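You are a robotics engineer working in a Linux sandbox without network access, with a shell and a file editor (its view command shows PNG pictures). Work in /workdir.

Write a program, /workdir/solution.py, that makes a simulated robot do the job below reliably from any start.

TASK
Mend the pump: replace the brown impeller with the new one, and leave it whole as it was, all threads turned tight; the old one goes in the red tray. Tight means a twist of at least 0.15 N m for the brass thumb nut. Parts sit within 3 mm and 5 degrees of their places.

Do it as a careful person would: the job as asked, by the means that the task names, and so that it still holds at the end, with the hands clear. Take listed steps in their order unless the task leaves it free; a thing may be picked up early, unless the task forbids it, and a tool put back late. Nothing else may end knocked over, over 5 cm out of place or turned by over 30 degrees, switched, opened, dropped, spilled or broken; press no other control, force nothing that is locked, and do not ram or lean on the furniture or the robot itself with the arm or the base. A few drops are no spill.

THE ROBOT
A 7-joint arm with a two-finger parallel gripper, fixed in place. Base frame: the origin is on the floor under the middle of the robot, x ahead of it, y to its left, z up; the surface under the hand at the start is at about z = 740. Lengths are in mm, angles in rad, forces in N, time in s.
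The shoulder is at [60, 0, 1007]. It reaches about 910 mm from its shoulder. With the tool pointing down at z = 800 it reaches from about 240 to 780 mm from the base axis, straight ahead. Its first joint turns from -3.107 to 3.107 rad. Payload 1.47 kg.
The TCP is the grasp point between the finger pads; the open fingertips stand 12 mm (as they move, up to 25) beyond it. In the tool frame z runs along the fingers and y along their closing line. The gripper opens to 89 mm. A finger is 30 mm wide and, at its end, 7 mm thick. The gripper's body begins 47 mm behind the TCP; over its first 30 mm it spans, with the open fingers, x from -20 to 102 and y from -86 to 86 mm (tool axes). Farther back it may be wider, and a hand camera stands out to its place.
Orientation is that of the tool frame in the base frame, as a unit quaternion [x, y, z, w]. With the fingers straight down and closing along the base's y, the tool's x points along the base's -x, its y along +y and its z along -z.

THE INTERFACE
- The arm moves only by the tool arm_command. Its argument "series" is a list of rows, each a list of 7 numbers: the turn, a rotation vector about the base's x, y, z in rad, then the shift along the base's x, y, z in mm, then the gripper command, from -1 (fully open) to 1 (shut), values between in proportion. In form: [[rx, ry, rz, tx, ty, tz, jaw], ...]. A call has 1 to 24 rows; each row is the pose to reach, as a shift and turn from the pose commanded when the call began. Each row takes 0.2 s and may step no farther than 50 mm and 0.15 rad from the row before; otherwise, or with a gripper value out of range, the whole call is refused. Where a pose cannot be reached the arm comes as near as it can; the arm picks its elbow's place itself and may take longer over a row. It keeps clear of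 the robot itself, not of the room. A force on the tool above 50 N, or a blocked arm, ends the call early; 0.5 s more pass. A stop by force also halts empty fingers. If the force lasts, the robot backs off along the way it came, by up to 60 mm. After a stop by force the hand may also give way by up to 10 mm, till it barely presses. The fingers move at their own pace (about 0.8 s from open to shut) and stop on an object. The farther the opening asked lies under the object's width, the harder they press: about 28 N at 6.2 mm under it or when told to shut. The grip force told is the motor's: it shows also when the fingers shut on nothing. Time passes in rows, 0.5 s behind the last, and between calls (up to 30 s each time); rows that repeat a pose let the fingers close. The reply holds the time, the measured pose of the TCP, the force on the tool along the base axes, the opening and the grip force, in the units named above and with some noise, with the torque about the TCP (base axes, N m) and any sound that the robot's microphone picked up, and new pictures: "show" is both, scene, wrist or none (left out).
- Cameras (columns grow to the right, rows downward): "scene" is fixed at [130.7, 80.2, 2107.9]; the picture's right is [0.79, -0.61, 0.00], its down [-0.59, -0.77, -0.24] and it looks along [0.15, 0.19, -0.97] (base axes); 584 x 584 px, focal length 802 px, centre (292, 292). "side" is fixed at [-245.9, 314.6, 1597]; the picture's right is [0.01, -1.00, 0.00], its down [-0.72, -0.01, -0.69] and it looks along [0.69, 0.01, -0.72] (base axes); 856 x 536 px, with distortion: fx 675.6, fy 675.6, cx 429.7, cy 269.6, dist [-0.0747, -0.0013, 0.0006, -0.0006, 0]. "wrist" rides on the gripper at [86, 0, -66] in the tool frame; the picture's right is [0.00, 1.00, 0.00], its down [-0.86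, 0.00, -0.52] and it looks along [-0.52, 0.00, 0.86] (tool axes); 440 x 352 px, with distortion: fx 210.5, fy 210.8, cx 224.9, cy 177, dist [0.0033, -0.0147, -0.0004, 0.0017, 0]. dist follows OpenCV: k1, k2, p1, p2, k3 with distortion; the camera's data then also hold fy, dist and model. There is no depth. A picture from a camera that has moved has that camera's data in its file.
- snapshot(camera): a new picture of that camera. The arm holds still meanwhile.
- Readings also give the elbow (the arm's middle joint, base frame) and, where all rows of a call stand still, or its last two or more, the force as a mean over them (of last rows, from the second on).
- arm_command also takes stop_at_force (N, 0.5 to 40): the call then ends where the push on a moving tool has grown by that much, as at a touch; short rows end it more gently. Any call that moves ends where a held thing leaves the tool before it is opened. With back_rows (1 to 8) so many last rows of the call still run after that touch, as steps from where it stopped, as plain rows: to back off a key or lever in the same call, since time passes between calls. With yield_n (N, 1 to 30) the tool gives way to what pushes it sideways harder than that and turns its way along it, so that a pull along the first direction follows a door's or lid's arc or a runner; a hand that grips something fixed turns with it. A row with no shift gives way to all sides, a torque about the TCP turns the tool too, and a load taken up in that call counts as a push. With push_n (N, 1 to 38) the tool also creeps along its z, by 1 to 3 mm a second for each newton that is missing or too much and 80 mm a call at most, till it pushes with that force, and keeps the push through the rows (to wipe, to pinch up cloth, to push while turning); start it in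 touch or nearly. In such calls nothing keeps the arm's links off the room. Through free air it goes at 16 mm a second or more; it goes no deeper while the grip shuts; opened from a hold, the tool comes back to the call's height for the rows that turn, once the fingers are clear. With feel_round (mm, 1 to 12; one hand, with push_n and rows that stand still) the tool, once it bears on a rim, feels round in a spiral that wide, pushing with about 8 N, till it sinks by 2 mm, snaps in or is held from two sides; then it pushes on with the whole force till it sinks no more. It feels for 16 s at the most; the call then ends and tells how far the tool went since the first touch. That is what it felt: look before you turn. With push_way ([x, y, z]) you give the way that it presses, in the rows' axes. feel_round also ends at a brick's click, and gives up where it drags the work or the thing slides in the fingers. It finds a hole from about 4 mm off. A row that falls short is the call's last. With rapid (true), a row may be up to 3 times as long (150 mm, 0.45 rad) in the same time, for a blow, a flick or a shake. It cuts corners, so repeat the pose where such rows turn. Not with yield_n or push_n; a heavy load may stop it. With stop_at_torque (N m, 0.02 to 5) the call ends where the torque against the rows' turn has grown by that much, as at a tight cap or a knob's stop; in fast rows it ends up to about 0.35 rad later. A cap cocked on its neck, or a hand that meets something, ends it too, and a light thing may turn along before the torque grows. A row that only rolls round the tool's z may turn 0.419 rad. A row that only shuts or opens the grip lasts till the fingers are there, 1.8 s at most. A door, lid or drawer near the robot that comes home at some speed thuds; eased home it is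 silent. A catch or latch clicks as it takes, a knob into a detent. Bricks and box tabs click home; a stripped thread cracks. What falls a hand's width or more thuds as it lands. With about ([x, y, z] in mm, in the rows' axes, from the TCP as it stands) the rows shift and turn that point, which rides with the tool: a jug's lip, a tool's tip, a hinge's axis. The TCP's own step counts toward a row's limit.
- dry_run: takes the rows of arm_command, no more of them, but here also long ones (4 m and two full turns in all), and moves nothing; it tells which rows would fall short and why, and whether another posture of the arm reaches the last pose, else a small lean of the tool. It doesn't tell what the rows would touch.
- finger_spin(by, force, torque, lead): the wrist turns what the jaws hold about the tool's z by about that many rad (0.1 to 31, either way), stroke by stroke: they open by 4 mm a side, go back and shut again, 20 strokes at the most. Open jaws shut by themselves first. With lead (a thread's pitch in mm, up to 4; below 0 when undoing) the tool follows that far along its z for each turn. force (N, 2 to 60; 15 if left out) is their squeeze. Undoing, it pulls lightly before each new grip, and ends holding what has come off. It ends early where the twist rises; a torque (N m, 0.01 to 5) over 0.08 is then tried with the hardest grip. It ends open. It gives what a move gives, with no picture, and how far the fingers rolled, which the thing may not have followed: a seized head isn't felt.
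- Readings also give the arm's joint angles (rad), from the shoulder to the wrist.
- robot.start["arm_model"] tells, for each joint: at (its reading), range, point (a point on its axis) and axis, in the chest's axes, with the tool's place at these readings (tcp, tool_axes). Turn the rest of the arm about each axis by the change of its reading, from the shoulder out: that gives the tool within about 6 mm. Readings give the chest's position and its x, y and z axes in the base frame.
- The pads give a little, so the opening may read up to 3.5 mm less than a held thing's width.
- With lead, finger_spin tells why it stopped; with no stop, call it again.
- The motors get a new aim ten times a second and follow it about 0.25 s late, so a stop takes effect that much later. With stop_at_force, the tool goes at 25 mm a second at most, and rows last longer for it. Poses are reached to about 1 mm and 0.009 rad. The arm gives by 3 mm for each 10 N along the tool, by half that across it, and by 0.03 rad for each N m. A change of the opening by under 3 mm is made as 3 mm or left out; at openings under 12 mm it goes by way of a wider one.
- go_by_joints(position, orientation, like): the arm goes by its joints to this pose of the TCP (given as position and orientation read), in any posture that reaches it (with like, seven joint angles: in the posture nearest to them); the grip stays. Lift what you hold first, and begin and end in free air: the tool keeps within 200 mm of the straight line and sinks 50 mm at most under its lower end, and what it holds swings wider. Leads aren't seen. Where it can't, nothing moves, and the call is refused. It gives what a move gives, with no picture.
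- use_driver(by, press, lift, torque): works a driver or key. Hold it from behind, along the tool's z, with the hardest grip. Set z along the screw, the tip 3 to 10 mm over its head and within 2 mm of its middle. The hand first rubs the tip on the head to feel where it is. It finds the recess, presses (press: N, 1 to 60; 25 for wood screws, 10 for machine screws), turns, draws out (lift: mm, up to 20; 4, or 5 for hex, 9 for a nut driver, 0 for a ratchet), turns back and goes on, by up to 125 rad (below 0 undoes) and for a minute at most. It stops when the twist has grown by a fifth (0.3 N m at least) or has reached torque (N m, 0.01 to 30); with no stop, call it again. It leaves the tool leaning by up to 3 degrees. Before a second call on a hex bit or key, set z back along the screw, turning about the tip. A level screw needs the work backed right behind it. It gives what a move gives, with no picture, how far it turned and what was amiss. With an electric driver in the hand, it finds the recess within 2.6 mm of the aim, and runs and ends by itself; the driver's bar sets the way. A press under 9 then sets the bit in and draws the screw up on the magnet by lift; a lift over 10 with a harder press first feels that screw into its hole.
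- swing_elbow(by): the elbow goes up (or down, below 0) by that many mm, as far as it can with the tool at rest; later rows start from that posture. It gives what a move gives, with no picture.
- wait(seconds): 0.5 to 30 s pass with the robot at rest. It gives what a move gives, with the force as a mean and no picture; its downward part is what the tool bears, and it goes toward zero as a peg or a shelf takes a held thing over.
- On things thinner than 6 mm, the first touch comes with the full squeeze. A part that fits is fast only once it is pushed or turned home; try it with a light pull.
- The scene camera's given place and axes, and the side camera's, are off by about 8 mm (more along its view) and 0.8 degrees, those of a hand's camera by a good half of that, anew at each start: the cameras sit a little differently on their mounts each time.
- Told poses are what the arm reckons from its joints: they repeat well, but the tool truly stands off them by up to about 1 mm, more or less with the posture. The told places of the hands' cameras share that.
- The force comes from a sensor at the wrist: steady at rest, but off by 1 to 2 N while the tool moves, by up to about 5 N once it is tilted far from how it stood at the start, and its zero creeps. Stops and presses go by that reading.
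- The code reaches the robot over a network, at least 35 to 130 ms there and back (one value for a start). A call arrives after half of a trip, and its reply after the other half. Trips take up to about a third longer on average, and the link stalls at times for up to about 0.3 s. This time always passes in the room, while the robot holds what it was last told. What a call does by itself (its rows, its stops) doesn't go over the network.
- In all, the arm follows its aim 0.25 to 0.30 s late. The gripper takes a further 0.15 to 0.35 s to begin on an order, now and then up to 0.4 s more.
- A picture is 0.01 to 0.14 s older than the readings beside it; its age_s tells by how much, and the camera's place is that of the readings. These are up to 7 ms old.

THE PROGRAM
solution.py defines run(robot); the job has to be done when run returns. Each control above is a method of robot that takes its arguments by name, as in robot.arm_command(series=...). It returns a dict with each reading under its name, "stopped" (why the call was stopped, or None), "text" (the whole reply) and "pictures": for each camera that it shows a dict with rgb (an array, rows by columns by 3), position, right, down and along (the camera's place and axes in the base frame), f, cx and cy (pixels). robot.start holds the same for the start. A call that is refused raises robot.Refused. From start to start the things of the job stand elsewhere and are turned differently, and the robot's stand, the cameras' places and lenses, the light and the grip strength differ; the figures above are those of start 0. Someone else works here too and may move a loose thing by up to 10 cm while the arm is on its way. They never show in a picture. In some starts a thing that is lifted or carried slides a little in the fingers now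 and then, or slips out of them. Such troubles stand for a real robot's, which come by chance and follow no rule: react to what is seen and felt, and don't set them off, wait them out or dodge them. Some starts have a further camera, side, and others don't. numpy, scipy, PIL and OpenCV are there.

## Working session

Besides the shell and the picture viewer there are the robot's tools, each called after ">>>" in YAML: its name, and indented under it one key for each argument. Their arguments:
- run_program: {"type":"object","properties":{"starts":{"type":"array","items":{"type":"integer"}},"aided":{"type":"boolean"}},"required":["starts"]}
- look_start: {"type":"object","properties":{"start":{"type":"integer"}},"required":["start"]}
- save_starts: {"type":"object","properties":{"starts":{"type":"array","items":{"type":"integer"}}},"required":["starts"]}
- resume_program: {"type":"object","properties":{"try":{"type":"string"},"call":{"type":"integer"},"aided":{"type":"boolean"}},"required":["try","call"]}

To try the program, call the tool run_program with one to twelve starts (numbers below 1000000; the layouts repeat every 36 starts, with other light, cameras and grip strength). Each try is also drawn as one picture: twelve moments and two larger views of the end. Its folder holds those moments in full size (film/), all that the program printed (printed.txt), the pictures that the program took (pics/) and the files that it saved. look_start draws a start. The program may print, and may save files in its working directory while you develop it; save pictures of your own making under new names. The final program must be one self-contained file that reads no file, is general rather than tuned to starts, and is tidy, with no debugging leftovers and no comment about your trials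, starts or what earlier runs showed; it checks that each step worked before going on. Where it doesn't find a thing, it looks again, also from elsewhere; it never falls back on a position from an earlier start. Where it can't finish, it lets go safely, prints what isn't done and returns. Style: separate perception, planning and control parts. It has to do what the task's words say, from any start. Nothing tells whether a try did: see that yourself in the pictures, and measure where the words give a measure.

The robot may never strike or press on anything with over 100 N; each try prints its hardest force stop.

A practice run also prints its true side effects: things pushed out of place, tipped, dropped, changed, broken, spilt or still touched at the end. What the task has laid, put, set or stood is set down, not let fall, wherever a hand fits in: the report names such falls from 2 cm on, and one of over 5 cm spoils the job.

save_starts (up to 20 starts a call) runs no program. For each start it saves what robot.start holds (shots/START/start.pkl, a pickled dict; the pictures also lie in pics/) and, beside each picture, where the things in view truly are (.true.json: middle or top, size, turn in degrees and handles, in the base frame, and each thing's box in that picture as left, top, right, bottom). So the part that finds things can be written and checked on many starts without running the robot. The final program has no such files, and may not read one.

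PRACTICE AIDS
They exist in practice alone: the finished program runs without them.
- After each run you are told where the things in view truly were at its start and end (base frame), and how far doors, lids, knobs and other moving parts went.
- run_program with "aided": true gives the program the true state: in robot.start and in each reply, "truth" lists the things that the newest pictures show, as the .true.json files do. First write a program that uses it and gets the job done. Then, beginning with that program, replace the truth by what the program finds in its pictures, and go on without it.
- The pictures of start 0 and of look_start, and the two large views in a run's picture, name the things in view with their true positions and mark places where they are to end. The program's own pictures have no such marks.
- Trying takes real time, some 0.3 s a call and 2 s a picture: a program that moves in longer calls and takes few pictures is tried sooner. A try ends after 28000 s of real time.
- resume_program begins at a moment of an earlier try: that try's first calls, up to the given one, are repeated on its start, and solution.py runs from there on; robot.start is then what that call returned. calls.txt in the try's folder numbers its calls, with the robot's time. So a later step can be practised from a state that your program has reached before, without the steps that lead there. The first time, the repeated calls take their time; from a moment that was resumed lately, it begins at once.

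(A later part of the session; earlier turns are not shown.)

```bash
cd /workdir; cat src/c_control.py
```

```text
# ======================================================================================
# Control: the arm
# ======================================================================================

class Mishap(Exception):
    """A step did not go as planned; it may be tried again."""


class Arm:
    """Moves the tool. `aim` is the commanded pose and `tool` the measured one.

    `load` is the width of what the fingers hold, and `sounds` collects what was heard.
    """

    def __init__(self, robot):
        self.robot, self.load, self.sounds = robot, None, ""
        self._read(robot.start)
        self.aim, self.opening = self.tool, self.gap

    def _read(self, reply):
        self.tool = pose(*reply["position"])
        self.tool[:3, :3] = Rotation.from_quat(reply["orientation"]).as_matrix()
        self.gap, self.stopped, self.text = reply["finger_gap"], reply["stopped"], reply["text"]
        self.short = "out of reach" in self.text
        self.sounds += " ".join(re.findall(r"heard: (.*)", self.text))

    def _call(self, control, **arguments):
        try:
            self._read(control(**arguments))
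        except self.robot.Refused as refusal:
            raise Mishap(f"the robot refused a move ({refusal})") from None

    def _check_load(self):
        if self.load is not None and self.gap < self.load - 4:
            self.load = None
            raise Mishap("the part slipped out of the fingers")

    def _send(self, path, **options):
        jaw = float(np.clip(1 - self.opening / 44.5, -1, 1))
        series = [[*Rotation.from_matrix(frame[:3, :3] @ self.aim[:3, :3].T).as_rotvec().tolist(),
                   *(frame[:3, 3] - self.aim[:3, 3]).tolist(), jaw] for frame in path]
        self._call(self.robot.arm_command, series=series, **options)
        if self.stopped and "row's line" in self.stopped:
            way = path[-1][:3, 3] - self.aim[:3, 3]
            share = (self.tool[:3, 3] - self.aim[:3, 3]) @ way / max(way @ way, 1e-9)
            self.aim = pose(*(share * way)) @ self.aim
        else:
            self.aim = self.tool if self.stopped or self.short or "push_n" in options else path[-1]
        self._check_load()

    def follow(self, path, **options):
        """Goes through the poses, one a row, as far as it reaches. False if it met something."""
        for k in range(0, len(path), 24):
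            self._send(path[k:k + 24], **options)
            if self.stopped or self.short:
                break
        return not self.stopped

    def move(self, target, step=30.0, corners=(), **options):
        """Goes to a pose through free air, by way of the corners."""
        for slack in (3, 3, 4, 8):
            if not self.follow(route(self.aim, corners, target, step), **options):
                raise Mishap("the hand met something on its way")
            turn = Rotation.from_matrix(target[:3, :3] @ self.tool[:3, :3].T).magnitude()
            if np.linalg.norm(target[:3, 3] - self.tool[:3, 3]) < slack and turn < 0.012 * slack:
                return
            misses = [np.linalg.norm((corner - self.tool)[:3, 3]) for corner in (*corners, target)]
            self.aim, corners = self.tool, corners[np.argmin(misses) + 1:]
        raise Mishap("the arm fell short of a pose")

    def rise(self, height, step=10.0, **options):
        """Goes straight up, or down if negative. Tells whether it went all the way."""
        return self.follow(glide(self.aim, raised(self.aim, height), step), **options)

    def touch(self, depth, force=3.0, step=1.0):
        """Creeps down by at most `depth`. Tells whether it met something."""
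        return not self.rise(-depth, step, stop_at_force=force)

    def push(self, force, rows=12, **options):
        self._send([self.aim] * rows, push_n=force, **options)

    def open(self, gap):
        self.load = None
        if abs(gap - self.opening) > 1:
            self.opening = gap
            self._send([self.aim])

    def grip(self, width, anyhow=False):
        """Closes on a part of this width, or `anyhow` on a narrower place of it."""
        least = 12 if anyhow else width
        self.open(least - 12)
        if not least - 3.5 < self.gap < width + (3 if anyhow else 1.5):
            raise Mishap(f"the fingers closed to {self.gap:.1f} mm, not on the part")
        self.load = least

    def screw(self, turns, pitch, **options):
        """Turns the gripped nut, clockwise if positive. Returns the turns made.

        The fingers end open, unless the nut has come off its thread.
        """
        self._call(self.robot.finger_spin, by=float(np.clip(2 * np.pi * turns, -31, 31)),
                   lead=float(np.sign(turns) * pitch), force=30, **options)
        self.aim = self.tool
        if "come off" not in self.text:
            self.load, self.opening = None, self.gap
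        return float(re.search(r"fingers rolled: (\S+)", self.text).group(1)) / (2 * np.pi)

    def straighten(self, target):
        """Goes to a pose by the joints, with the elbow upright; failing that, in a line."""
        try:
            self._call(self.robot.go_by_joints, position=target[:3, 3].tolist(),
                       orientation=Rotation.from_matrix(target[:3, :3]).as_quat().tolist(),
                       like=[float(bearing(target)), 0.2, 0, 1.7, 0, 1.2, float(-twist(target))])
        except Mishap:
            self.move(target)
        self.aim = self.tool if self.stopped else target
        self._check_load()

    def picture(self, camera):
        return self.robot.snapshot(camera=camera)["pictures"][camera]


# ======================================================================================
# Control: what is where
# ======================================================================================

class Thing:
    """Something on the worktop. `frame` is its pose, None until it is found.

    `rests` are its shapes in all the ways that it can lie, and `shape` is the present one.
    It is `astray` while it may lie in any of them. `blanks` are the places where it seemed
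    to be from afar, but not from close up.
    """

    def __init__(self, name, rests):
        self.name, self.rests, self.shape = name, rests, rests[0]
        self.frame, self.state, self.astray, self.blanks = None, "loose", False, []

    @property
    def tipped(self):
        return self.shape is not self.rests[0]

    def place(self, seen):
        self.frame, self.shape = seen.frame, seen.shape if self.astray else self.shape


class Part(Thing):
    """A part of the pump: "fitted" at its `seat`, "held" in the hand or "loose".

    Upright, it is gripped across its `neck`, with the TCP `grip_height` above its foot;
    tipped, across its widest part. On its way onto the pump it can first touch `entry`
    above its seat. A fitted part that is not yet home stands `proud` above its seat.
    """

    def __init__(self, name, rests, seat, neck, grip_height, entry, state="fitted"):
        super().__init__(name, rests)
        self.seat, self.neck, self.grip_height = np.array(seat, float), neck, grip_height
        self.entry, self.state, self.in_hand, self.proud = entry, state, None, 0.0

    @property
    def width(self):
        return 2 * self.shape.solids[0, 3] if self.tipped else self.neck

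    @property
    def open_gap(self):
        return self.width + 13

    @property
    def waist(self):
        """Where along its axis the pads bear."""
        upright = self.grip_height - fingertip(self.neck) + 8
        return self.shape.solids[0, 5:].mean() if self.tipped else upright

    def holds(self):
        """Heights of the TCP and openings for picking the part up, the best first."""
        highest = self.shape.height + fingertip(self.width) - 9
        return [(self.grip_height, self.open_gap), (self.grip_height, self.width + 8),
                (max(self.grip_height, highest), self.width + 8)]


class Bench:
    """Keeps track of the things with the hand camera."""

    def __init__(self, arm):
        self.arm, self.mount, self.ground, self.views = arm, pose(), None, []
        self.bumps = np.zeros((0, 3))
        top = RIM_Z + COVER_THICK
        self.pump, self.tray = Thing("pump", [PUMP]), Thing("red tray", [RED_TRAY])
        self.strainer = Part("strainer", STRAINER_RESTS, (0, 0, top), 52, 32, 19)
        self.nuts = [Part("thumb nut", NUT_RESTS, (x, 0, top), 23, 29, STUD_TOP - top)
                     for x in (STUD_X, -STUD_X)]
        self.cover = Part("cover", [COVER], (0, 0, RIM_Z), 34, 33, STUD_TOP - RIM_Z)
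        self.old = Part("brown impeller", OLD_RESTS, (0, 0, 104.5), 16, 39.5, 19)
        self.new = Part("new impeller", NEW_RESTS, (0, 0, 104.5), 16, 39.5, 19, "loose")
        self.parts = [self.strainer, *self.nuts, self.cover, self.old, self.new]

    # ---- What is known

    def shape_of(self, thing):
        shape = thing.shape
        for part in self.parts if thing is self.pump else ():
            if part.state == "fitted":
                shape = shape.carrying(part.shape, part.seat + (0, 0, part.proud))
        return shape

    def seat_of(self, part):
        return self.pump.frame @ pose(*part.seat)

    def standing(self, but=None):
        return [thing for thing in (self.pump, self.tray, *self.parts)
                if thing.state == "loose" and thing.frame is not None and thing is not but]

    def held(self):
        return next((part for part in self.parts if part.state == "held"), None)

    def others(self, but=None):
        return [self.shape_of(thing).body(thing.frame) for thing in self.standing(but)]

    def obstacles(self, but=None):
        return np.vstack([self.bumps] + [outline(*other) for other in self.others(but)])

    def on_worktop(self, frame):
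        return pose(*frame[:2, 3], self.pump.frame[2, 3] - 3, yaw_of(frame))

    def on_table(self, points):
        return self.ground.inland[self.ground.cells(points)] > 0

    def haunts(self, thing, around, radius):
        """In which shapes and where to search for a thing."""
        def on_base(points):
            return (np.abs(apply(np.linalg.inv(self.pump.frame), points)[:, :2]) < BASE).all(1)

        def beside_base(points):
            return self.on_table(points) & ~on_base(points)

        if not thing.astray:
            return [(self.shape_of(thing), around, radius, None)]
        return [(shape, *zone) for shape in thing.rests for zone in (
            (self.on_worktop(around), radius, beside_base),
            (raised(self.pump.frame, BASE_TOP), 110, on_base),
            (raised(self.pump.frame, RIM_Z + COVER_THICK), STUD_X + 15, None))]

    def lose(self, part):
        """Notes that a part has come to rest somehow, somewhere under the hand."""
        part.state, part.astray, part.shape = "loose", True, part.rests[0]
        part.frame = self.on_worktop(self.arm.tool @ part.in_hand)
        if apart(part.frame, self.pump.frame) < 120:
            part.frame = raised(part.frame, self.shape_of(self.pump).height)

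    def shun(self, tool, gap):
        """Notes the places of the fingertips as ones where something may be in the way."""
        self.bumps = np.vstack([self.bumps, tips(tool, gap)])

    def possible(self, thing, sightings):
        """The sightings that are not in the worktop, at a blank or where another part stands."""
        places = thing.blanks + [other.frame for other in self.standing(thing)
                                 if other in self.parts and thing in self.parts]
        places += [self.seat_of(twin) for twin in self.parts
                   if twin.state == "fitted" and twin.rests is thing.rests]
        return [seen for seen in best_first(sightings)
                if seen.score > SEEN and seen.frame[2, 3] > self.pump.frame[2, 3] - 15
                and all(apart(seen.frame, place) > 15 for place in places)]

    # ---- Getting about

    def square_roll(self):
        """The roll at which the fingers close along the pump's ears."""
        pump = self.pump.frame
        return bearing(pump) + wrap(yaw_of(pump) + np.pi / 2 - bearing(pump), np.pi)

    def travel_height(self):
        part = self.held()
        hang = 25 if part is None else outline(part.in_hand, part.shape.solids)[:, 2].max()
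        return max(outline(*other)[:, 2].max() for other in self.others()) + hang + 22

    def travel(self, target):
        """Goes over everything to a pose, and feels its way on the last leg down.

        A part is carried slowly and low, so that it does not fall far if it slips.
        """
        arm, part, height = self.arm, self.held(), self.travel_height()
        if part is None:
            arm.move(lifted(target, height), 45, 2 * [lifted(arm.aim, height)])
        else:
            floor = self.pump.frame[2, 3] + 30
            *corners, end = arch(arm.aim, target, part, floor, self.obstacles())
            arm.move(end, 12, corners, stop_at_force=12)
        if target[2, 3] < arm.aim[2, 3] - 1:
            arm.move(target, 6, stop_at_force=12)

    def settle(self):
        """Rises clear of everything and brings the elbow upright."""
        arm, height = self.arm, self.travel_height()
        top = lifted(arm.aim, height + 40)
        clear = backed(arm.aim, min(20, top[2, 3] - arm.aim[2, 3]))
        arm.follow(route(arm.aim, 2 * [clear], top, 20))
        if arm.tool[2, 3] < height - 5:
            arm.move(top, 20)
        arm.straighten(drawn_in(tool_pose(top[:3, 3], self.square_roll()), 20))

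    # ---- Looking

    def look(self):
        arm, part = self.arm, self.held()
        hand = [(arm.tool, finger_solids(arm.gap))]
        hand += [] if part is None else [(arm.tool @ part.in_hand, part.shape.solids)]
        return View(arm.picture("wrist"), self.mount, hand)

    def overhead(self, frame, roll, back=60.0):
        """Looks at a pose from the travel height, with the camera nearly straight above it."""
        tool = tool_pose((*frame[:2, 3], self.travel_height()), roll) @ pose(x=-back)
        self.travel(drawn_in(tool, 12))
        return self.look()

    def spot(self, thing, view):
        """The best sighting of a thing in one view, at or near its last place."""
        shape, others = self.shape_of(thing), self.others(thing)
        found = [fit([view], shape, thing.frame, sliding(shape), others)]
        if found[0].score < SURE:
            found += search(view, shape, thing.frame, 140, self.on_table, others,
                            rise=0 if thing is self.pump else 4)
        return next(iter(self.possible(thing, found)), None)

    def pick_out(self, thing, views, around, radius):
        """The best sighting of a thing in several views, within `radius` of a pose."""
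        others = self.others(thing)
        found = [seen for haunt in self.haunts(thing, around, radius)
                 for seen in locate(views, *haunt, others, thing.astray)]
        return next(iter(self.possible(thing, found)), None)

    def refresh(self, view, but=None):
        """Follows the things that ought to show in this view and have been moved."""
< truncated lines 335-540 >
...astray)
        bench.bumps = bench.bumps[:0]
        part.in_hand = np.linalg.inv(arm.tool) @ frame @ part.shape.rest
        part.in_hand[1, 3] = 0

    def grasp_fitted(self, part):
        arm, bench = self.arm, self.bench
        arm.open(part.open_gap)
        bench.sight(bench.pump)
        hover = part.proud + part.shape.height + fingertip(part.open_gap) + 18
        bench.travel(drawn_in(tool_over(bench.seat_of(part), hover, bench.square_roll())))
        bench.measure_pump()
        frame = raised(bench.seat_of(part), part.proud)
        self.grasp(part, frame, tool_over(frame, part.grip_height, bench.square_roll()))

    def lift(self, part, tool):
        """Grips a loose part with the tool at this pose, and lifts it off the ground."""
        arm = self.arm
        self.grasp(part, part.frame, tool)
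        part.state = "held"
        if not arm.follow(glide(arm.aim, backed(arm.aim, 15), 5), stop_at_force=10):
            arm.open(part.open_gap)
            raise Mishap(f"the {part.name} does not come up")

    def rake(self, part, obstacles):
        """Presses the shut fingers on a part that leaves them no room, and slides it out."""
        arm, bench = self.arm, self.bench
        start, end = choose_stroke(part, obstacles)
        arm.open(0)
        bench.travel(backed(start, 15))
        if not arm.follow(glide(arm.aim, backed(start, -7), 1), stop_at_force=3):
            arm.follow(glide(arm.aim, raised(end, arm.aim[2, 3] - end[2, 3]), 2), push_n=5)
        bench.bumps = bench.bumps[:0]
        bench.settle()

    def stands_free(self, part):
        obstacles = self.bench.obstacles(part)
        hold = choose_hold(part.frame, part.holds(), self.bench.square_roll(), obstacles)
        return not part.tipped and tilt_of(part.frame) < 0.07 and clearance(*hold, obstacles) > 2

    def stand_up(self, part):
        """Turns a part that is astray, a swing at a time, until it stands upright and free."""
        arm, bench, part.astray = self.arm, self.bench, True
        for _ in range(7):
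            bench.examine(part)
            if self.stands_free(part):
                part.frame, part.astray = pose(*part.frame[:3, 3], yaw_of(part.frame)), False
                return
            obstacles = bench.obstacles(part)
            tool, gap = choose_righting_hold(part, obstacles, len(bench.bumps) > 0)
            if clearance(tool, gap, obstacles) < 0.8:
                self.rake(part, obstacles)
            else:
                arm.open(gap)
                bench.shun(tool, gap)
                bench.travel(backed(tool, part.shape.height + 15))
                self.lift(part, tool)
                self.park(part)
        raise Mishap(f"the {part.name} does not stand up")

    def take_aim(self, part, view):
        """Measures a part, seen in this view, from close above. Returns the pose to grip it."""
        bench, roll = self.bench, self.bench.square_roll()
        roll += wrap(yaw_of(part.frame) - yaw_of(bench.pump.frame), part.shape.period or np.pi)
        tool, gap = choose_hold(part.frame, part.holds(), roll, bench.obstacles(part))
        hold = np.linalg.inv(pose(*part.frame[:3, 3])) @ tool
        self.arm.open(gap)
        bench.travel(raised(tool, part.shape.height + fingertip(gap) + 20 - hold[2, 3]))
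        close, others = bench.look(), bench.others(part)
        seen = fit([view, close], part.shape, part.frame, sliding(part.shape, rise=8), others,
                   (8, 5, 3, 2, 1.5))
        if judge([close], part.shape, seen.frame, others).score < SEEN:
            raise Mishap(f"the {part.name} is not where it was")
        part.frame = seen.frame
        return pose(*part.frame[:3, 3]) @ hold

    def pick_up(self, part):
        """Finds a loose part, stands it up if need be and lifts it."""
        view = None if part.astray else self.bench.sight(part)
        if part.astray or not self.stands_free(part):
            self.stand_up(part)
            view = self.bench.sight(part)
        try:
            self.lift(part, self.take_aim(part, view))
        except Mishap:
            part.astray = True
            raise

    # ---- Letting go

    def set_down(self, part, tool):
        """Lowers the held part until it stands, near this pose of the tool, and lets go."""
        arm = self.arm
        self.bench.travel(raised(tool, 20))
        if not arm.touch(32, 2.5, 1.5):
            raise Mishap(f"nothing bears the {part.name} there")
        frame = arm.tool @ part.in_hand
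        if part.astray:
            arm.rise(1)
        arm.open(part.open_gap)
        part.state, part.frame = "loose", pose(*frame[:3, 3], yaw_of(frame))
        if part.astray:
            self.bench.lose(part)
        arm.rise(part.shape.height + 12)
        if part.astray:
            self.bench.settle()

    def parking(self, part):
        """The tool's pose for putting a part down, or None.

        The red tray and a place for the cover are kept free.
        """
        bench = self.bench
        pump, roll = bench.pump.frame, bench.square_roll()
        obstacles = np.vstack([bench.obstacles(),
                               apply(bench.tray.frame, oblong(40, 17, 0, 0, 8)[:, :3])])
        if part.astray:
            return choose_righting_place(bench.ground, part, self.arm.aim, obstacles)
        spot, here = None, pose(*self.arm.aim[:3, 3], yaw_of(pump))
        if bench.cover.state == "fitted":
            kept = choose_parking(bench.ground, bench.cover, pump, roll, obstacles)
            if kept is not None:
                spot = choose_parking(bench.ground, part, here, roll,
                                      np.vstack([obstacles, outline(kept, COVER.solids)]))
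        if spot is None:
            spot = choose_parking(bench.ground, part, here, roll, obstacles)
        if spot is None:
            return None
        return holding(part.in_hand, spot, roll + yaw_of(spot) - yaw_of(pump))

    def park(self, part):
        bench, tool = self.bench, None
        for _ in range(4):
            last, tool = tool, self.parking(part)
            if tool is None:
                bench.survey([])
                raise Mishap(f"there is no room to put the {part.name} down")
            if last is not None and apart(tool, last) < 25:
                break
            bench.refresh(*bench.looks([raised(tool, 45)]))
        try:
            self.set_down(part, tool)
        except Mishap:
            if self.arm.load is not None:
                bench.ground.forbid(tool, 25)
            raise

    def in_tray(self, part):
        bench = self.bench
        bench.sight(bench.tray)
        bench.sight(part)
        offset = apply(np.linalg.inv(bench.tray.frame), part.frame[:3, 3])
        return (np.abs(offset[:2]) < (42, 27)).all() and not part.astray

    def scrap(self, part):
        bench = self.bench
        if part.state == "loose" and not part.astray and self.in_tray(part):
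            return
        self.free(part)
        bench.sight(bench.tray)
        tray = bench.tray.frame
        shortfall = max(0.0, 25 - spare_reach(tool_over(tray, 60, 0)))
        toward = apply(np.linalg.inv(tray), SHOULDER)[:2]
        offset = np.clip(toward / np.linalg.norm(toward) * shortfall, (-22, -9), (22, 9))
        tool, _ = choose_hold(tray @ pose(*offset, 4), [(part.in_hand[2, 3], part.open_gap)],
                              bench.square_roll(), bench.obstacles(bench.tray))
        self.set_down(part, tool)
        if not self.in_tray(part):
            raise Mishap(f"the {part.name} is not in the red tray")

    # ---- Taking apart

    def take_off(self, part):
        self.free(part)
        self.park(part)

    def free(self, part):
        """Gets a part into the hand, off the pump or from where it lies."""
        arm, bench = self.arm, self.bench
        if part.state == "held" and part.astray:
            self.park(part)
        if part.state == "loose":
            self.pick_up(part)
        if part.state == "fitted":
            if part in bench.nuts:
                self.unscrew(part)
            else:
                self.grasp_fitted(part)
            if not arm.rise(part.entry - part.proud + 5, 1.5, stop_at_force=40):
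                raise Mishap(f"the {part.name} does not come off")
            part.state = "held"
            if part in bench.nuts:
                bench.settle()

    def unscrew(self, nut):
        self.draw_near()
        self.grasp_fitted(nut)
        for _ in range(5):
            nut.proud -= PITCH * self.arm.screw(-5, PITCH)
            nut.proud = min(nut.proud, THREAD)
            if self.arm.load is not None:
                return
            self.arm.grip(nut.width)
        raise Mishap("a thumb nut does not come off")

    def drag(self, shift):
        """Slides the pump over the worktop by the spigot of its cover."""
        arm, bench = self.arm, self.bench
        self.grasp_fitted(bench.cover)
        start = arm.tool[:3, 3]
        arm.follow(glide(arm.aim, pose(*shift) @ arm.aim, 1.5), stop_at_force=20)
        went = (arm.tool[:3, 3] - start) * (1, 1, 0)
        self.dragged, bench.pump.frame = self.dragged + went, pose(*went) @ bench.pump.frame
        arm.open(bench.cover.open_gap)
        arm.rise(25)

    def draw_near(self):
        """Brings the pump nearer if one of its nuts is out of reach."""
        bench = self.bench
        tools = [tool_over(bench.seat_of(nut), nut.grip_height + 20, 0) for nut in bench.nuts]
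        shift = max((drawn_in(tool, 18)[:3, 3] - tool[:3, 3] for tool in tools), key=np.linalg.norm)
        if np.linalg.norm(shift) > 8:
            self.drag(shift)

    def push_back(self):
        if np.linalg.norm(self.dragged) > 3:
            self.drag(-self.dragged)

    # ---- Putting together

    def seating_pose(self, part, height):
        """The tool's pose that holds the part this high over its seat."""
        return holding(part.in_hand, raised(self.bench.seat_of(part), height),
                       self.bench.square_roll(), part.shape.period)

    def above_seat(self, part):
        return (self.arm.tool @ part.in_hand)[2, 3] - self.bench.seat_of(part)[2, 3]

    def insert(self, part):
        """Picks a part up afresh, finds its way onto the pump and lowers it till it bears."""
        arm, bench = self.arm, self.bench
        if part.state == "held":
            self.park(part)
            part.astray = True
        if part in bench.nuts:
            self.draw_near()
        bench.sight(bench.pump)
        self.pick_up(part)
        bench.travel(self.seating_pose(part, part.entry + 10))
        bench.measure_held(part, bench.measure_pump())
        for offset in [(0, 0), *arc(0, 0, 0, 0.9, 5)[::-1, :2]]:
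            arm.move(pose(*offset) @ self.seating_pose(part, part.entry + 2.5))
            arm.touch(part.entry + 5)
            if self.above_seat(part) < part.entry - 2.5:
                return
        arm.push(8, 5, feel_round=4)
        if self.above_seat(part) > part.entry - 2.5:
            raise Mishap(f"the {part.name} did not find its way")

    def leave(self, part, proud):
        self.arm.open(part.open_gap)
        part.state, part.proud = "fitted", proud
        self.arm.rise(part.shape.height + 8, 5)

    def put_on(self, part):
        self.insert(part)
        if self.above_seat(part) > 1:
            self.arm.push(6, yield_n=2)
        if self.above_seat(part) > 2.5:
            raise Mishap(f"the {part.name} does not go down")
        self.leave(part, 0.0)

    def press_on(self, part):
        """Sets a push fit on its place, then presses it home with the shut fingers."""
        arm, bench = self.arm, self.bench
        if part.state != "fitted":
            arm.sounds = ""
            self.insert(part)
            arm.push(8, yield_n=2)
            if self.above_seat(part) > part.entry - 5:
                raise Mishap(f"the {part.name} does not go down")
            self.leave(part, max(0.0, self.above_seat(part)))
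        else:
            bench.sight(bench.pump)
        top = tool_over(bench.seat_of(part), part.shape.height + fingertip(0), bench.square_roll())
        arm.open(0)
        arm.move(raised(top, part.proud + 6), 6, stop_at_force=8)
        if not arm.touch(part.proud + 10):
            raise Mishap(f"the {part.name} was not felt")
        for force in (12, 25, 38):
            if "snap" not in arm.sounds:
                arm.push(force)
        if "snap" not in arm.sounds:
            arm.rise(-22, 1)
        part.proud = arm.tool[2, 3] - top[2, 3]
        bench.settle()
        if part.proud > 2.5:
            self.free(part)
            raise Mishap(f"the {part.name} does not go home")
        part.proud = 0.0

    def screw_on(self, nut):
        """Sets a nut on its stud and turns it down until it is tight."""
        arm, bench = self.arm, self.bench
        if nut.state != "fitted":
            self.insert(nut)
            if self.above_seat(nut) < THREAD / 2:
                raise Mishap("a thumb nut slides down its stud")
            self.leave(nut, THREAD)
        self.grasp_fitted(nut)
        left, tight = nut.proud, False
        for _ in range(6):
            if not tight and left > -2.5:
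                left -= PITCH * arm.screw((left + 3) / PITCH, PITCH, torque=TIGHT)
                nut.proud, tight = max(left, 0.0), "torque asked" in arm.text
        arm.open(nut.open_gap)
        bench.settle()
        if not tight or left > 2:
            nut.proud = nut.proud if tight else THREAD / 2
            self.free(nut)
            raise Mishap("a thumb nut does not run down its thread")
        nut.proud = 0.0

    # ---- Mishaps

    def recover(self):
        """Makes the hand safe after a mishap, so that the step can begin anew."""
        arm, bench = self.arm, self.bench
        part = bench.held()
        if part is not None and arm.load is None:
            bench.lose(part)
        if bench.held() is None and arm.gap > 5:
            arm.open(min(89, max(arm.opening, arm.gap + 8)))
        if bench.pump.frame is not None:
            bench.settle()

    def attempt(self, name, step, *arguments):
        for tries in range(TRIES):
            try:
                if tries:
                    self.recover()
                step(*arguments)
                return True
            except Mishap as mishap:
                print(f"While trying to {name}: {mishap}.")
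        return False

    def finish(self):
        """Puts down what is still in the hand and draws the hand clear."""
        self.recover()
        if self.bench.held() is not None:
            self.park(self.bench.held())
            self.bench.settle()


def run(robot):
    repair = Repair(robot)
    steps = repair.steps()
    for k, step in enumerate(steps):
        if not repair.attempt(*step):
            print("Not done:", "; ".join(name for name, *_ in steps[k:]))
            break
    repair.attempt("draw the hand clear", repair.finish)
```

```bash
cd /workdir; sed -n 333,542p src/c_control.py
```

```text
    def refresh(self, view, but=None):
        """Follows the things that ought to show in this view and have been moved."""
        for thing in self.standing(but):
            if judge([view], self.shape_of(thing), thing.frame, self.others(thing)).shown > 0.3:
                seen = self.spot(thing, view)
                if seen and seen.score > SURE and apart(seen.frame, thing.frame) > 3:
                    thing.place(seen)

    def looks(self, tools):
        """Views from these poses of the tool."""
        views = []
        for tool in tools:
            self.travel(tool)
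            views.append(self.look())
        return views

    def survey(self, wanted):
        """Looks over the whole worktop for these things and for bare ground."""
        level = self.on_worktop(self.pump.frame)
        views = self.looks(survey_poses(level, self.travel_height() + 60))
        self.ground = self.ground or Ground(level)
        self.ground.add(views, self.others())
        views, self.views = self.views + views, []
        for thing in wanted:
            seen = self.pick_out(thing, views, level, SPAN)
            if seen is None:
                thing.blanks = []
                raise Mishap(f"the {thing.name} is not to be seen")
            thing.place(seen)

    def sight(self, thing):
        """Finds a thing anew from above. Returns the view that shows it."""
        misses = 0
        for _ in range(7):
            view = self.overhead(thing.frame, self.square_roll() + (0, 0.7, -0.7)[misses % 3])
            self.refresh(view, thing)
            seen = self.spot(thing, view)
            if seen:
                moved = apart(seen.frame, thing.frame)
                thing.place(seen)
                if moved < 8:
                    return view
            else:
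                misses += 1
                if misses == 3:
                    thing.astray = thing in self.parts
                    self.hunt(thing)
        raise Mishap(f"the {thing.name} is not to be seen")

    def hunt(self, thing):
        """Looks for a thing from three sides of its last place, then all over the worktop."""
        views = self.looks(hunting_poses(thing.frame, self.travel_height()))
        seen = self.pick_out(thing, views, thing.frame, 200)
        if seen and seen.score > SURE:
            thing.place(seen)
        else:
            self.views = views
            self.survey([thing])

    def examine(self, part):
        """Finds a part that is astray, and tells from close up how it lies."""
        self.arm.open(70)
        self.hunt(part)
        views = [self.overhead(part.frame, self.square_roll())]
        self.refresh(views[0], part)
        others = self.others(part)
        views += self.looks(close_poses(part.frame, part.shape.height, others))
        found = tell_rest(views, part.rests, part.frame, others) if views[1:] else []
        seen = max(self.possible(part, found), key=lambda seen: seen.evidence, default=None)
        if seen is None or seen.evidence <= 0:
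            part.blanks.append(part.frame)
            raise Mishap(f"the {part.name} is not where it was")
        part.blanks = []
        part.place(seen)

    def measure_pump(self):
        """Fits the pump closely from where the hand is, above all its rim. Returns the view."""
        view, pump = self.look(), self.pump
        seen = fit([view], self.shape_of(pump), pump.frame, (20, 20, 0.3, 0.003, 0.003, 0.2),
                   self.others(pump), pivot=raised(pump.frame, RIM_Z))
        if seen.score < SEEN or apart(seen.frame, pump.frame) > 8:
            raise Mishap("the pump is not where it was")
        middle = apply(seen.frame, (0, 0, RIM_Z))
        pump.frame = pose(*middle[:2], pump.frame[2, 3], yaw_of(seen.frame))
        return view

    def measure_held(self, part, view):
        """Fits how the part sits in the fingers, where it may have slid."""
        tool, view.hand = self.arm.tool, view.hand[:1]
        frame, pads = tool @ part.in_hand, tool @ pose(z=15)
        turn = part.shape.period / np.pi
        seen = fit([view], part.shape, frame, (0.5, 0.3, 0.2, 0, 0, turn / 50), (), (2, 1.5), pads)
        starts = [frame @ pose(z=-sunk, yaw=yaw) for sunk in (0, 3, 6)
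                  for yaw in ((0, -0.14, 0.14, -0.28, 0.28) if part is self.cover else (0,))]
        slid = best_first(fit([view], part.shape, start, (2, 0.3, 2, 0, 0, turn / 12), (),
                              (8, 6, 4, 3, 2, 1.5), pads) for start in starts)[0]
        seen = slid if slid.edges > seen.edges + 0.1 else seen
        if tilt_of(frame) > 0.05 or seen.edges < SEEN:
            raise Mishap(f"the {part.name} sits askew in the fingers")
        part.in_hand = np.linalg.inv(tool) @ seen.frame

    def find_pump(self):
        """Finds the pump roughly: in the fixed cameras, else by sweeping the hand camera."""
        arm, shape = self.arm, self.shape_of(self.pump)
        scene = View(arm.picture("scene"))
        eye, along = scene.camera[:3, 3], scene.camera[:3, 2]
        middle = pose(*(eye + along * (WORKTOP - eye[2]) / along[2]))
        views = [scene] + [View(arm.picture(name)) for name in arm.robot.start["pictures"]
                           if name == "side"]
        for tool in [None] + survey_poses(middle, WORKTOP + 330):
            if tool is not None:
                arm.straighten(tool)
                views = [self.look(), View(arm.picture("scene"))]
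            for view in views:
                found = search(view, shape, middle, 700, rise=15)
                if found and found[0].score > SEEN:
                    frame = found[0].frame
                    self.pump.frame = pose(*frame[:2, 3], WORKTOP, yaw_of(frame))
                    return
        raise Mishap("the pump is not to be seen")

    def calibrate(self):
        """Measures the pump and the hand camera's mount from several sides and by a touch."""
        arm, pump, shape = self.arm, self.pump, self.shape_of(self.pump)
        ahead, self.mount, views, frames = bearing(pump.frame), pose(), [], []
        arm.open(89)
        arm.straighten(drawn_in(tool_over(pump.frame, 290, ahead + 1.2) @ pose(x=-40), 20))
        for turn, back, height in ((1.2, 40, 270), (1.9, 0, 215), (0.7, 55, 210), (-0.6, 0, 230),
                                   (-1.9, 45, 215), (-1.0, 10, 205), (0, 20, 210)):
            self.travel(drawn_in(tool_over(pump.frame, height, ahead + turn) @ pose(x=-back), 12))
            view = self.look()
            found = search(view, shape, pump.frame, 30 if views else 160, rise=10, keep=3)
            if found and found[0].score > SURE:
                views.append(view)
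                frames.append(found[0].frame)
                pump.frame = found[0].frame
        if len(views) < 4:
            raise Mishap("the pump is not where it was")
        height = np.median([frame[2, 3] for frame in frames])
        pump.frame = calibrate(views, shape, frames, height)[1].frame
        arm.open(0)
        top = drawn_in(tool_over(pump.frame, shape.height + fingertip(0) + 16, ahead), 6)
        self.travel(top)
        if not arm.touch(32, 2.5, 1.5):
            raise Mishap("the top of the pump was not felt")
        height = arm.tool[2, 3] - fingertip(0) - shape.height
        arm.move(top)
        mount, seen = calibrate(views, shape, frames, height)
        if seen.edges < SURE:
            raise Mishap("the views of the pump disagree")
        self.mount, pump.frame, self.views = mount, seen.frame, views


# ======================================================================================
# Control: the job
# ======================================================================================

PITCH = 1.0
THREAD = 6.0
TIGHT = 0.25
TRIES = 16


class Repair:
    """The steps of the job. Each one can be called again after a mishap."""

    def __init__(self, robot):
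        self.arm = Arm(robot)
        self.bench = Bench(self.arm)
        self.dragged = np.zeros(3)

    def steps(self):
        bench = self.bench
        return [("find the pump", self.find_pump),
                ("find the new impeller and the red tray", bench.survey, [bench.new, bench.tray]),
                ("take off the strainer", self.take_off, bench.strainer),
                ("take off the first nut", self.take_off, bench.nuts[0]),
                ("take off the second nut", self.take_off, bench.nuts[1]),
                ("take off the cover", self.take_off, bench.cover),
                ("put the brown impeller in the red tray", self.scrap, bench.old),
                ("press on the new impeller", self.press_on, bench.new),
                ("put on the cover", self.put_on, bench.cover),
                ("screw on the second nut", self.screw_on, bench.nuts[1]),
                ("screw on the first nut", self.screw_on, bench.nuts[0]),
                ("put the pump back in its place", self.push_back),
                ("press on the strainer", self.press_on, bench.strainer),
                ("see that the brown impeller is in the red tray", self.scrap, bench.old)]

    def find_pump(self):
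        self.bench.find_pump()
        self.bench.calibrate()

    # ---- Taking hold

    def grasp(self, part, frame, tool):
        """Comes down from just above a part whose pose is known and closes on it.

        Where that fails, the places of the fingertips are shunned until it succeeds.
        """
        arm, bench, top = self.arm, self.bench, frame[2, 3] + part.shape.height
        arm.move(backed(tool, top + fingertip(arm.gap) + 4 - tool[2, 3]), 6, stop_at_force=8)
        touched = not arm.follow(glide(arm.aim, tool, 3), stop_at_force=5)
        bench.shun(arm.tool, arm.gap)
        if touched:
            if top - tips(arm.tool, arm.gap, 1)[0, 2] < (4 if part.astray else 6.5):
                raise Mishap(f"the fingers met something on their way to the {part.name}")
            arm.rise(1)
        arm.grip(part.width, part.astray)
        bench.bumps = bench.bumps[:0]
        part.in_hand = np.linalg.inv(arm.tool) @ frame @ part.shape.rest
```

```bash
cd /workdir; sed -n 1,330p src/a_perception.py
```

```text
"""Mend the pump: take it apart, swap the impeller and put it together again.

Lengths are in mm, angles in rad, forces in N. A pose is a 4 x 4 matrix. A thing's own
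frame has its origin in the middle of its foot. The tool's `roll` is the compass
direction of its x axis, on which the hand camera sits.
"""
import itertools
import re

import cv2
import numpy as np
from scipy.ndimage import maximum_filter1d
from scipy.spatial import cKDTree
from scipy.spatial.transform import Rotation


# ======================================================================================
# Geometry and the shapes of the things
# ======================================================================================

SHOULDER = np.array([60.0, 0.0, 1007.0])
ZENITH = np.array([0.0, 0.0, 1e4])


def pose(x=0.0, y=0.0, z=0.0, yaw=0.0):
    c, s = np.cos(yaw), np.sin(yaw)
    return np.array([[c, -s, 0, x], [s, c, 0, y], [0, 0, 1, z], [0, 0, 0, 1.0]])


def nudge(step):
    """The pose for a small step: three shifts, then a rotation vector."""
    out = pose(*step[:3])
    out[:3, :3] = Rotation.from_rotvec(step[3:]).as_matrix()
    return out


def pitch(angle):
    """The turn that tilts z toward x."""
    return nudge((0, 0, 0, 0, angle, 0))


def raised(frame, height):
    return pose(z=height) @ frame


def apply(frame, points):
    return np.asarray(points, float) @ frame[:3, :3].T + frame[:3, 3]


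def yaw_of(frame):
    return np.arctan2(frame[1, 0], frame[0, 0])


def tilt_of(frame):
    return np.arccos(np.clip(frame[2, 2], -1, 1))


def wrap(angle, period=2 * np.pi):
    return (angle + period / 2) % period - period / 2


def apart(a, b):
    """Level distance between two poses."""
    return np.linalg.norm(a[:2, 3] - b[:2, 3])


def arc(x, y, z, r, n, start=0.0, end=2 * np.pi):
    """Edge samples on a level arc, as rows of point and tangent."""
    a = start + (end - start) * (np.arange(n) + 0.5) / n
    return np.column_stack([x + r * np.cos(a), y + r * np.sin(a), z + 0 * a,
                            -np.sin(a), np.cos(a), 0 * a])


def line(a, b, n):
    a, b = np.array(a, float), np.array(b, float)
    t = (np.arange(n)[:, None] + 0.5) / n
    return np.hstack([a + t * (b - a), np.tile((b - a) / np.linalg.norm(b - a), (n, 1))])


def oblong(hx, hy, z, corner, n):
    """The straight sides of a level rectangle, less its corners."""
    sides = [line((corner - hx, s * hy, z), (hx - corner, s * hy, z), n) for s in (-1, 1)]
    ends = [line((s * hx, corner - hy, z), (s * hx, hy - corner, z), round(n * hy / hx))
            for s in (-1, 1)]
    return np.vstack(sides + ends)


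def ears(root, tip, half, z):
    """The outline of two ears that stand out along x."""
    parts = [line((s * tip, 2 - half, z), (s * tip, half - 2, z), 5) for s in (-1, 1)]
    parts += [line((s * root, t * half, z), (s * (tip - 2), t * half, z), 6)
              for s in (-1, 1) for t in (-1, 1)]
    return np.vstack(parts)


def rims(*circles):
    """Edge samples on circles about z, each given by its radius and height."""
    return np.vstack([arc(0, 0, z, r, int(6 + 1.7 * r)) for r, z in circles])


def cylinder(x, y, r, z0, z1):
    return 1, x, y, r, r, z0, z1


def block(x, y, hx, hy, z0, z1):
    return 0, x, y, hx, hy, z0, z1


def outline(frame, solids):
    """Points along the upper and lower edges of solids."""
    return apply(frame, np.vstack([
        (arc(0, 0, z, hx, 24) if is_round else oblong(hx, hy, z, 0, int(hx / 3) + 2))[:, :3]
        + (x, y, 0) for is_round, x, y, hx, hy, *ends in solids for z in ends]))


def hidden(points, eye, frame, solids):
    """Which points the solids, standing in `frame`, hide from the eye."""
    back = np.linalg.inv(frame)
    start = apply(back, points)[:, None]
    way = apply(back, eye) - start
    way = np.where(np.abs(way) < 1e-6, 1e-6, way)
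    middle = np.column_stack([solids[:, 1:3], solids[:, 5:].mean(1)])
    half = np.column_stack([solids[:, 3:5], (solids[:, 6] - solids[:, 5]) / 2]) - 0.4
    t0, t1 = (middle - half - start) / way, (middle + half - start) / way
    enter = np.maximum(np.minimum(t0, t1).max(2), 1.5 / np.linalg.norm(way, axis=2))
    leave = np.minimum(np.maximum(t0, t1).min(2), 1)
    offset, flat = (start - middle)[..., :2], way[..., :2]
    nearest = np.clip(-(offset * flat).sum(2) / (flat ** 2).sum(2), enter, leave)
    in_circle = np.linalg.norm(offset + nearest[..., None] * flat, axis=2) < half[:, 0]
    return ((enter < leave) & (in_circle | (solids[:, 0] == 0))).any(1)


class Shape:
    """Edges to fit, solids that hide and obstruct, and spots of known colour.

    `period` is the yaw after which the shape looks the same; 0 for a round one.
    """

    rest = pose()

    def __init__(self, edges, solids, spots, period):
        self.edges = np.vstack(edges)
        self.solids = np.array(solids, float)
        self.spots = [(colour, np.array(points, float)[:, :3]) for colour, points in spots]
        self.period = period
        self.height = outline(self.rest, self.solids)[:, 2].max()
        self.radius = np.linalg.norm(self.edges[:, :2], axis=1).max()

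    def body(self, frame):
        """The pose of the solids when the shape stands at `frame`, and the solids."""
        return frame @ self.rest, self.solids

    def edges_from(self, eye):
        return self.edges

    def uncovered(self, points):
        return ~hidden(points, ZENITH, *self.body(pose()))

    def carrying(self, other, at):
        """This shape with another one fixed to it at the offset `at`."""
        x, y, z = at
        return Shape([self.edges, other.edges + (x, y, z, 0, 0, 0)],
                     np.vstack([self.solids, other.solids + (0, x, y, 0, 0, z, z)]),
                     self.spots + [(c, points + at) for c, points in other.spots], self.period)


class Tipped(Shape):
    """An upright shape that has fallen over, toward x. `rest` is its pose on the ground."""

    def __init__(self, upright, edges, tilt):
        turn = pitch(tilt) @ pose(z=-upright.height / 2)
        self.rest = raised(turn, -outline(turn, upright.solids)[:, 2].min())
        self.solids, self.own_edges = upright.solids, edges
        self.drums = [(r, low, high) for is_round, _, _, r, _, low, high in self.solids if is_round]
        skin = np.vstack([arc(0, 0, z, share * r, 8)[:, :3] for r, low, high in self.drums
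                          for z, share in ((low, 0.8), ((low + high) / 2, 1), (high, 0.8))])
        skin, edges = apply(self.rest, skin), self.edges_from(ZENITH)
        skin = skin[self.uncovered(skin - (0, 0, 0.1)) & ~self.uncovered(skin - (0, 0, 4))]
        super().__init__([edges[self.uncovered(edges[:, :3])]], self.solids,
                         [(upright.spots[0][0], skin)],
                         2 * np.pi if tilt < 3 else 0)

    def edges_from(self, eye):
        """The edges, and the lines along which the round sides turn away from the eye."""
        x, y, _ = apply(np.linalg.inv(self.rest), eye)
        edges = [self.own_edges]
        for (r, low, high), side in itertools.product(self.drums, (-1, 1)):
            if np.hypot(x, y) > 1.2 * r:
                turn = pose(yaw=np.arctan2(y, x) + side * np.arccos(r / np.hypot(x, y)))
                edges.append(line(*apply(turn, [(r, 0, low), (r, 0, high)]), int(high - low) // 3))
        edges = np.vstack(edges)
        return np.hstack([apply(self.rest, edges[:, :3]), edges[:, 3:] @ self.rest[:3, :3].T])


def rests(upright, edges, *degrees):
    """The shapes of a part in all the ways that it can lie, the upright one first."""
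    return [upright] + [Tipped(upright, edges, tilt) for tilt in np.radians(degrees)]


def impeller_shape(colour):
    turns = np.arange(6) * np.pi / 3
    vanes = [line(*apply(pose(yaw=a), [(11, side, 11), (25, side, 11)]), 4)
             for a in turns for side in (-1.2, 1.2)]
    return Shape([arc(0, 0, 3.3, 27.2, 42), arc(0, 0, 30, 7.9, 16)] + vanes,
                 [cylinder(0, 0, 27, 0, 3.3), cylinder(0, 0, 8, 3.3, 31)],
                 [(colour, np.vstack([arc(0, 0, 4, 20, 9), arc(0, 0, 31, 3, 3)]))], np.pi / 3)


BASE, BASE_TOP = (85.0, 60.0), 13.0
RIM_Z, COVER_THICK, STUD_X, STUD_TOP = 120.0, 5.0, 56.0, 136.0

PUMP = Shape(
    [oblong(85.3, 60.2, 13.2, 4, 16), arc(0, 0, RIM_Z, 39.1, 40), arc(0, 0, RIM_Z, 31.7, 32),
     ears(43, 65.9, 9.9, RIM_Z)]
    + [arc(s * 73.3, t * 45.1, 18, 3.8, 6) for s in (-1, 1) for t in (-1, 1)],
    [block(0, 0, *BASE, 0, BASE_TOP), cylinder(0, 0, 44, BASE_TOP, 92),
     cylinder(0, 0, 39, 92, RIM_Z - 6), block(22, 55, 7, 30, 100, 114)]
    + [solid for s in (-1, 1) for solid in (block(s * 55, 0, 9, 42, BASE_TOP, 52),
                                            block(s * 49, 0, 17, 10, 110, RIM_Z),
                                            cylinder(s * STUD_X, 0, 3, RIM_Z, STUD_TOP))],
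    [("wood", oblong(78, 54, 13, 0, 5)), ("blue", line((22, 48, 114), (22, 78, 114), 4)),
     ("blue", arc(0, 0, RIM_Z, 35.5, 8))],
    2 * np.pi)
COVER = Shape(
    [arc(0, 0, 5, 39, 44), arc(0, 0, 24, 16.6, 20), arc(0, 0, 24, 11.7, 20), ears(43, 67, 11, 5),
     arc(-STUD_X, 0, 5, 3.6, 8), arc(STUD_X, 0, 5, 3.6, 8)],
    [cylinder(0, 0, 39, 0, 5), block(0, 0, 67, 11, 0, 5), cylinder(0, 0, 17, 5, 24)],
    [("grey", arc(0, 0, 5, 33, 10))], np.pi)
NUT = Shape([arc(0, 0, 15, 11.26, 28), arc(0, 0, 15, 2.75, 8), arc(0, 0, 5, 11.26, 20)],
            [cylinder(0, 0, 11.3, 5, 15), cylinder(0, 0, 7.4, 0, 5)],
            [("brass", np.vstack([arc(0, 0, 15, 7.5, 6), arc(0, 0, 6, 10, 6)]))], 0)
STRAINER = Shape([arc(0, 0, 31, 25.8, 48), arc(0, 0, 0.5, 25.8, 48)], [cylinder(0, 0, 26, 0, 32)],
                 [("black", arc(0, 0, 32, 18, 8))], 0)
OLD_IMPELLER, NEW_IMPELLER = impeller_shape("brown"), impeller_shape("white")
RED_TRAY = Shape(
    [oblong(64.8, 49.8, 17, 14, 14), oblong(57, 42, 3, 14, 8)],
    [block(0, 0, 65, 50, 0, 4)] + [block(s * 63, 0, 2, 50, 4, 18) for s in (-1, 1)]
    + [block(0, s * 48, 65, 2, 4, 18) for s in (-1, 1)],
    [("red", oblong(61, 46, 18, 6, 5)), ("not red", oblong(70, 55, 18, 6, 5))], np.pi)


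NUT_RESTS = rests(NUT, rims((11.26, 15), (2.75, 15), (11.26, 5), (7.4, 0), (3.5, 0)), 52, 90, 180)
STRAINER_RESTS = rests(STRAINER, rims((25.8, 31), (25.8, 0.5), (18.5, 0)), 90, 180)
OLD_RESTS, NEW_RESTS = (rests(shape, rims((27.2, 0), (2.5, 0), (7.9, 30)), 131, 180)
                        for shape in (OLD_IMPELLER, NEW_IMPELLER))


def fingertip(gap):
    """How far the fingertips stand beyond the TCP at this opening."""
    return float(np.interp(gap, (0, 23, 36, 52, 70, 89), (25, 25.1, 24.8, 22.9, 18.5, 12)))


def finger_solids(gap):
    """The fingers as solids in the tool's frame."""
    tip, inner = fingertip(gap), gap / 2
    return np.array([solid for s in (-1, 1) for solid in (
        block(0, s * (inner + 4), 16, 5, tip - 45, tip + 1),
        block(0, s * (inner + 10), 18, 10, tip - 55, tip - 18),
        block(0, s * (inner + 25), 18, 25, -70, tip - 42))])


# ======================================================================================
# Perception
# ======================================================================================

SURE, SEEN = 0.6, 0.42
SLOPE_UNIT = np.float32(20)
SPAN = 600.0


def ramp(value, low, high):
    return np.clip((value - low) / (high - low), 0, 1)


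def batches(rows, size=1500):
    return np.array_split(rows, len(rows) // size + 1)


def colour_layers(image, bright):
    """For each named colour, how well each pixel matches it (0 to 1)."""
    r, g, b = np.moveaxis(cv2.GaussianBlur(image, (0, 0), 1), 2, 0)
    total = r + g + b + 15
    light, yellow = (r + g + b) / (3 * bright), (g - b) / total
    red, blue = (r - 2 * g + b) / total, (b - r) / total
    plain = ramp(np.abs(blue), 0.13, 0.09)
    warm = ramp(red, 0.1, 0.05) * ramp(-blue, 0.03, 0.07)
    return {"blue": ramp(blue, 0.1, 0.16), "red": ramp(red, 0.05, 0.11),
            "not red": ramp(red, 0.11, 0.05),
            "wood": warm * ramp(yellow, 0.025, 0.05),
            "brass": np.maximum(warm * ramp(yellow, 0.06, 0.12), 0.6 * ramp(light, 1.05, 1.15)),
            "brown": warm * ramp(yellow, 0.025, 0.05) * ramp(light, 0.9, 0.7),
            "black": plain * ramp(light, 0.65, 0.45), "white": plain * ramp(light, 0.35, 0.6),
            "grey": plain * ramp(light, 0.3, 0.45) * ramp(-blue, 0.05, 0.01)}


class View:
    """One picture with its camera.

    `mount` corrects the told place of the camera. `hand` lists the pose and solids of
    what rides in front of it: the fingers, then a part that they hold.
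    """

    def __init__(self, picture, mount=None, hand=()):
        axes = np.column_stack([picture["right"], picture["down"], picture["along"]])
        self.told = pose(*picture["position"])
        self.told[:3, :3] = Rotation.from_matrix(axes).as_matrix()
        self.mount = pose() if mount is None else mount
        self.focal = np.array([picture["f"], picture.get("fy", picture["f"])])
        self.centre = np.array([picture["cx"], picture["cy"]])
        self.lens = np.array(picture.get("dist", np.zeros(5)), float)
        self.hand = list(hand)
        image = cv2.GaussianBlur(np.asarray(picture["rgb"], np.float32), (0, 0), 0.7)
        bright = np.percentile(image.mean(2), 90)
        slope = [cv2.Sobel(image, -1, dx, 1 - dx, scale=25 / bright) for dx in (1, 0)]
        rough = np.sqrt(sum((cv2.GaussianBlur(s, (0, 0), 1) ** 2).sum(2) for s in slope))
        self.plain = cv2.erode((rough < 7).astype(np.uint8), np.ones((3, 3))) > 0
        self.dark = image.mean(2) < 0.25 * bright
        self.slope = [np.rint(SLOPE_UNIT * s).astype(np.int16) for s in slope]
        self.colours = {name: (255 * layer).astype(np.uint8)
                        for name, layer in colour_layers(image, bright).items()}

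    @property
    def camera(self):
        return self.told @ self.mount

    def project(self, points, mount=None):
        camera = self.camera if mount is None else self.told @ mount
        local = (points - camera[:3, 3]) @ camera[:3, :3]
        depth = np.maximum(local[..., 2], 1.0)
        x, y = (np.clip(local[..., i] / depth, -1.6, 1.6) for i in (0, 1))
```

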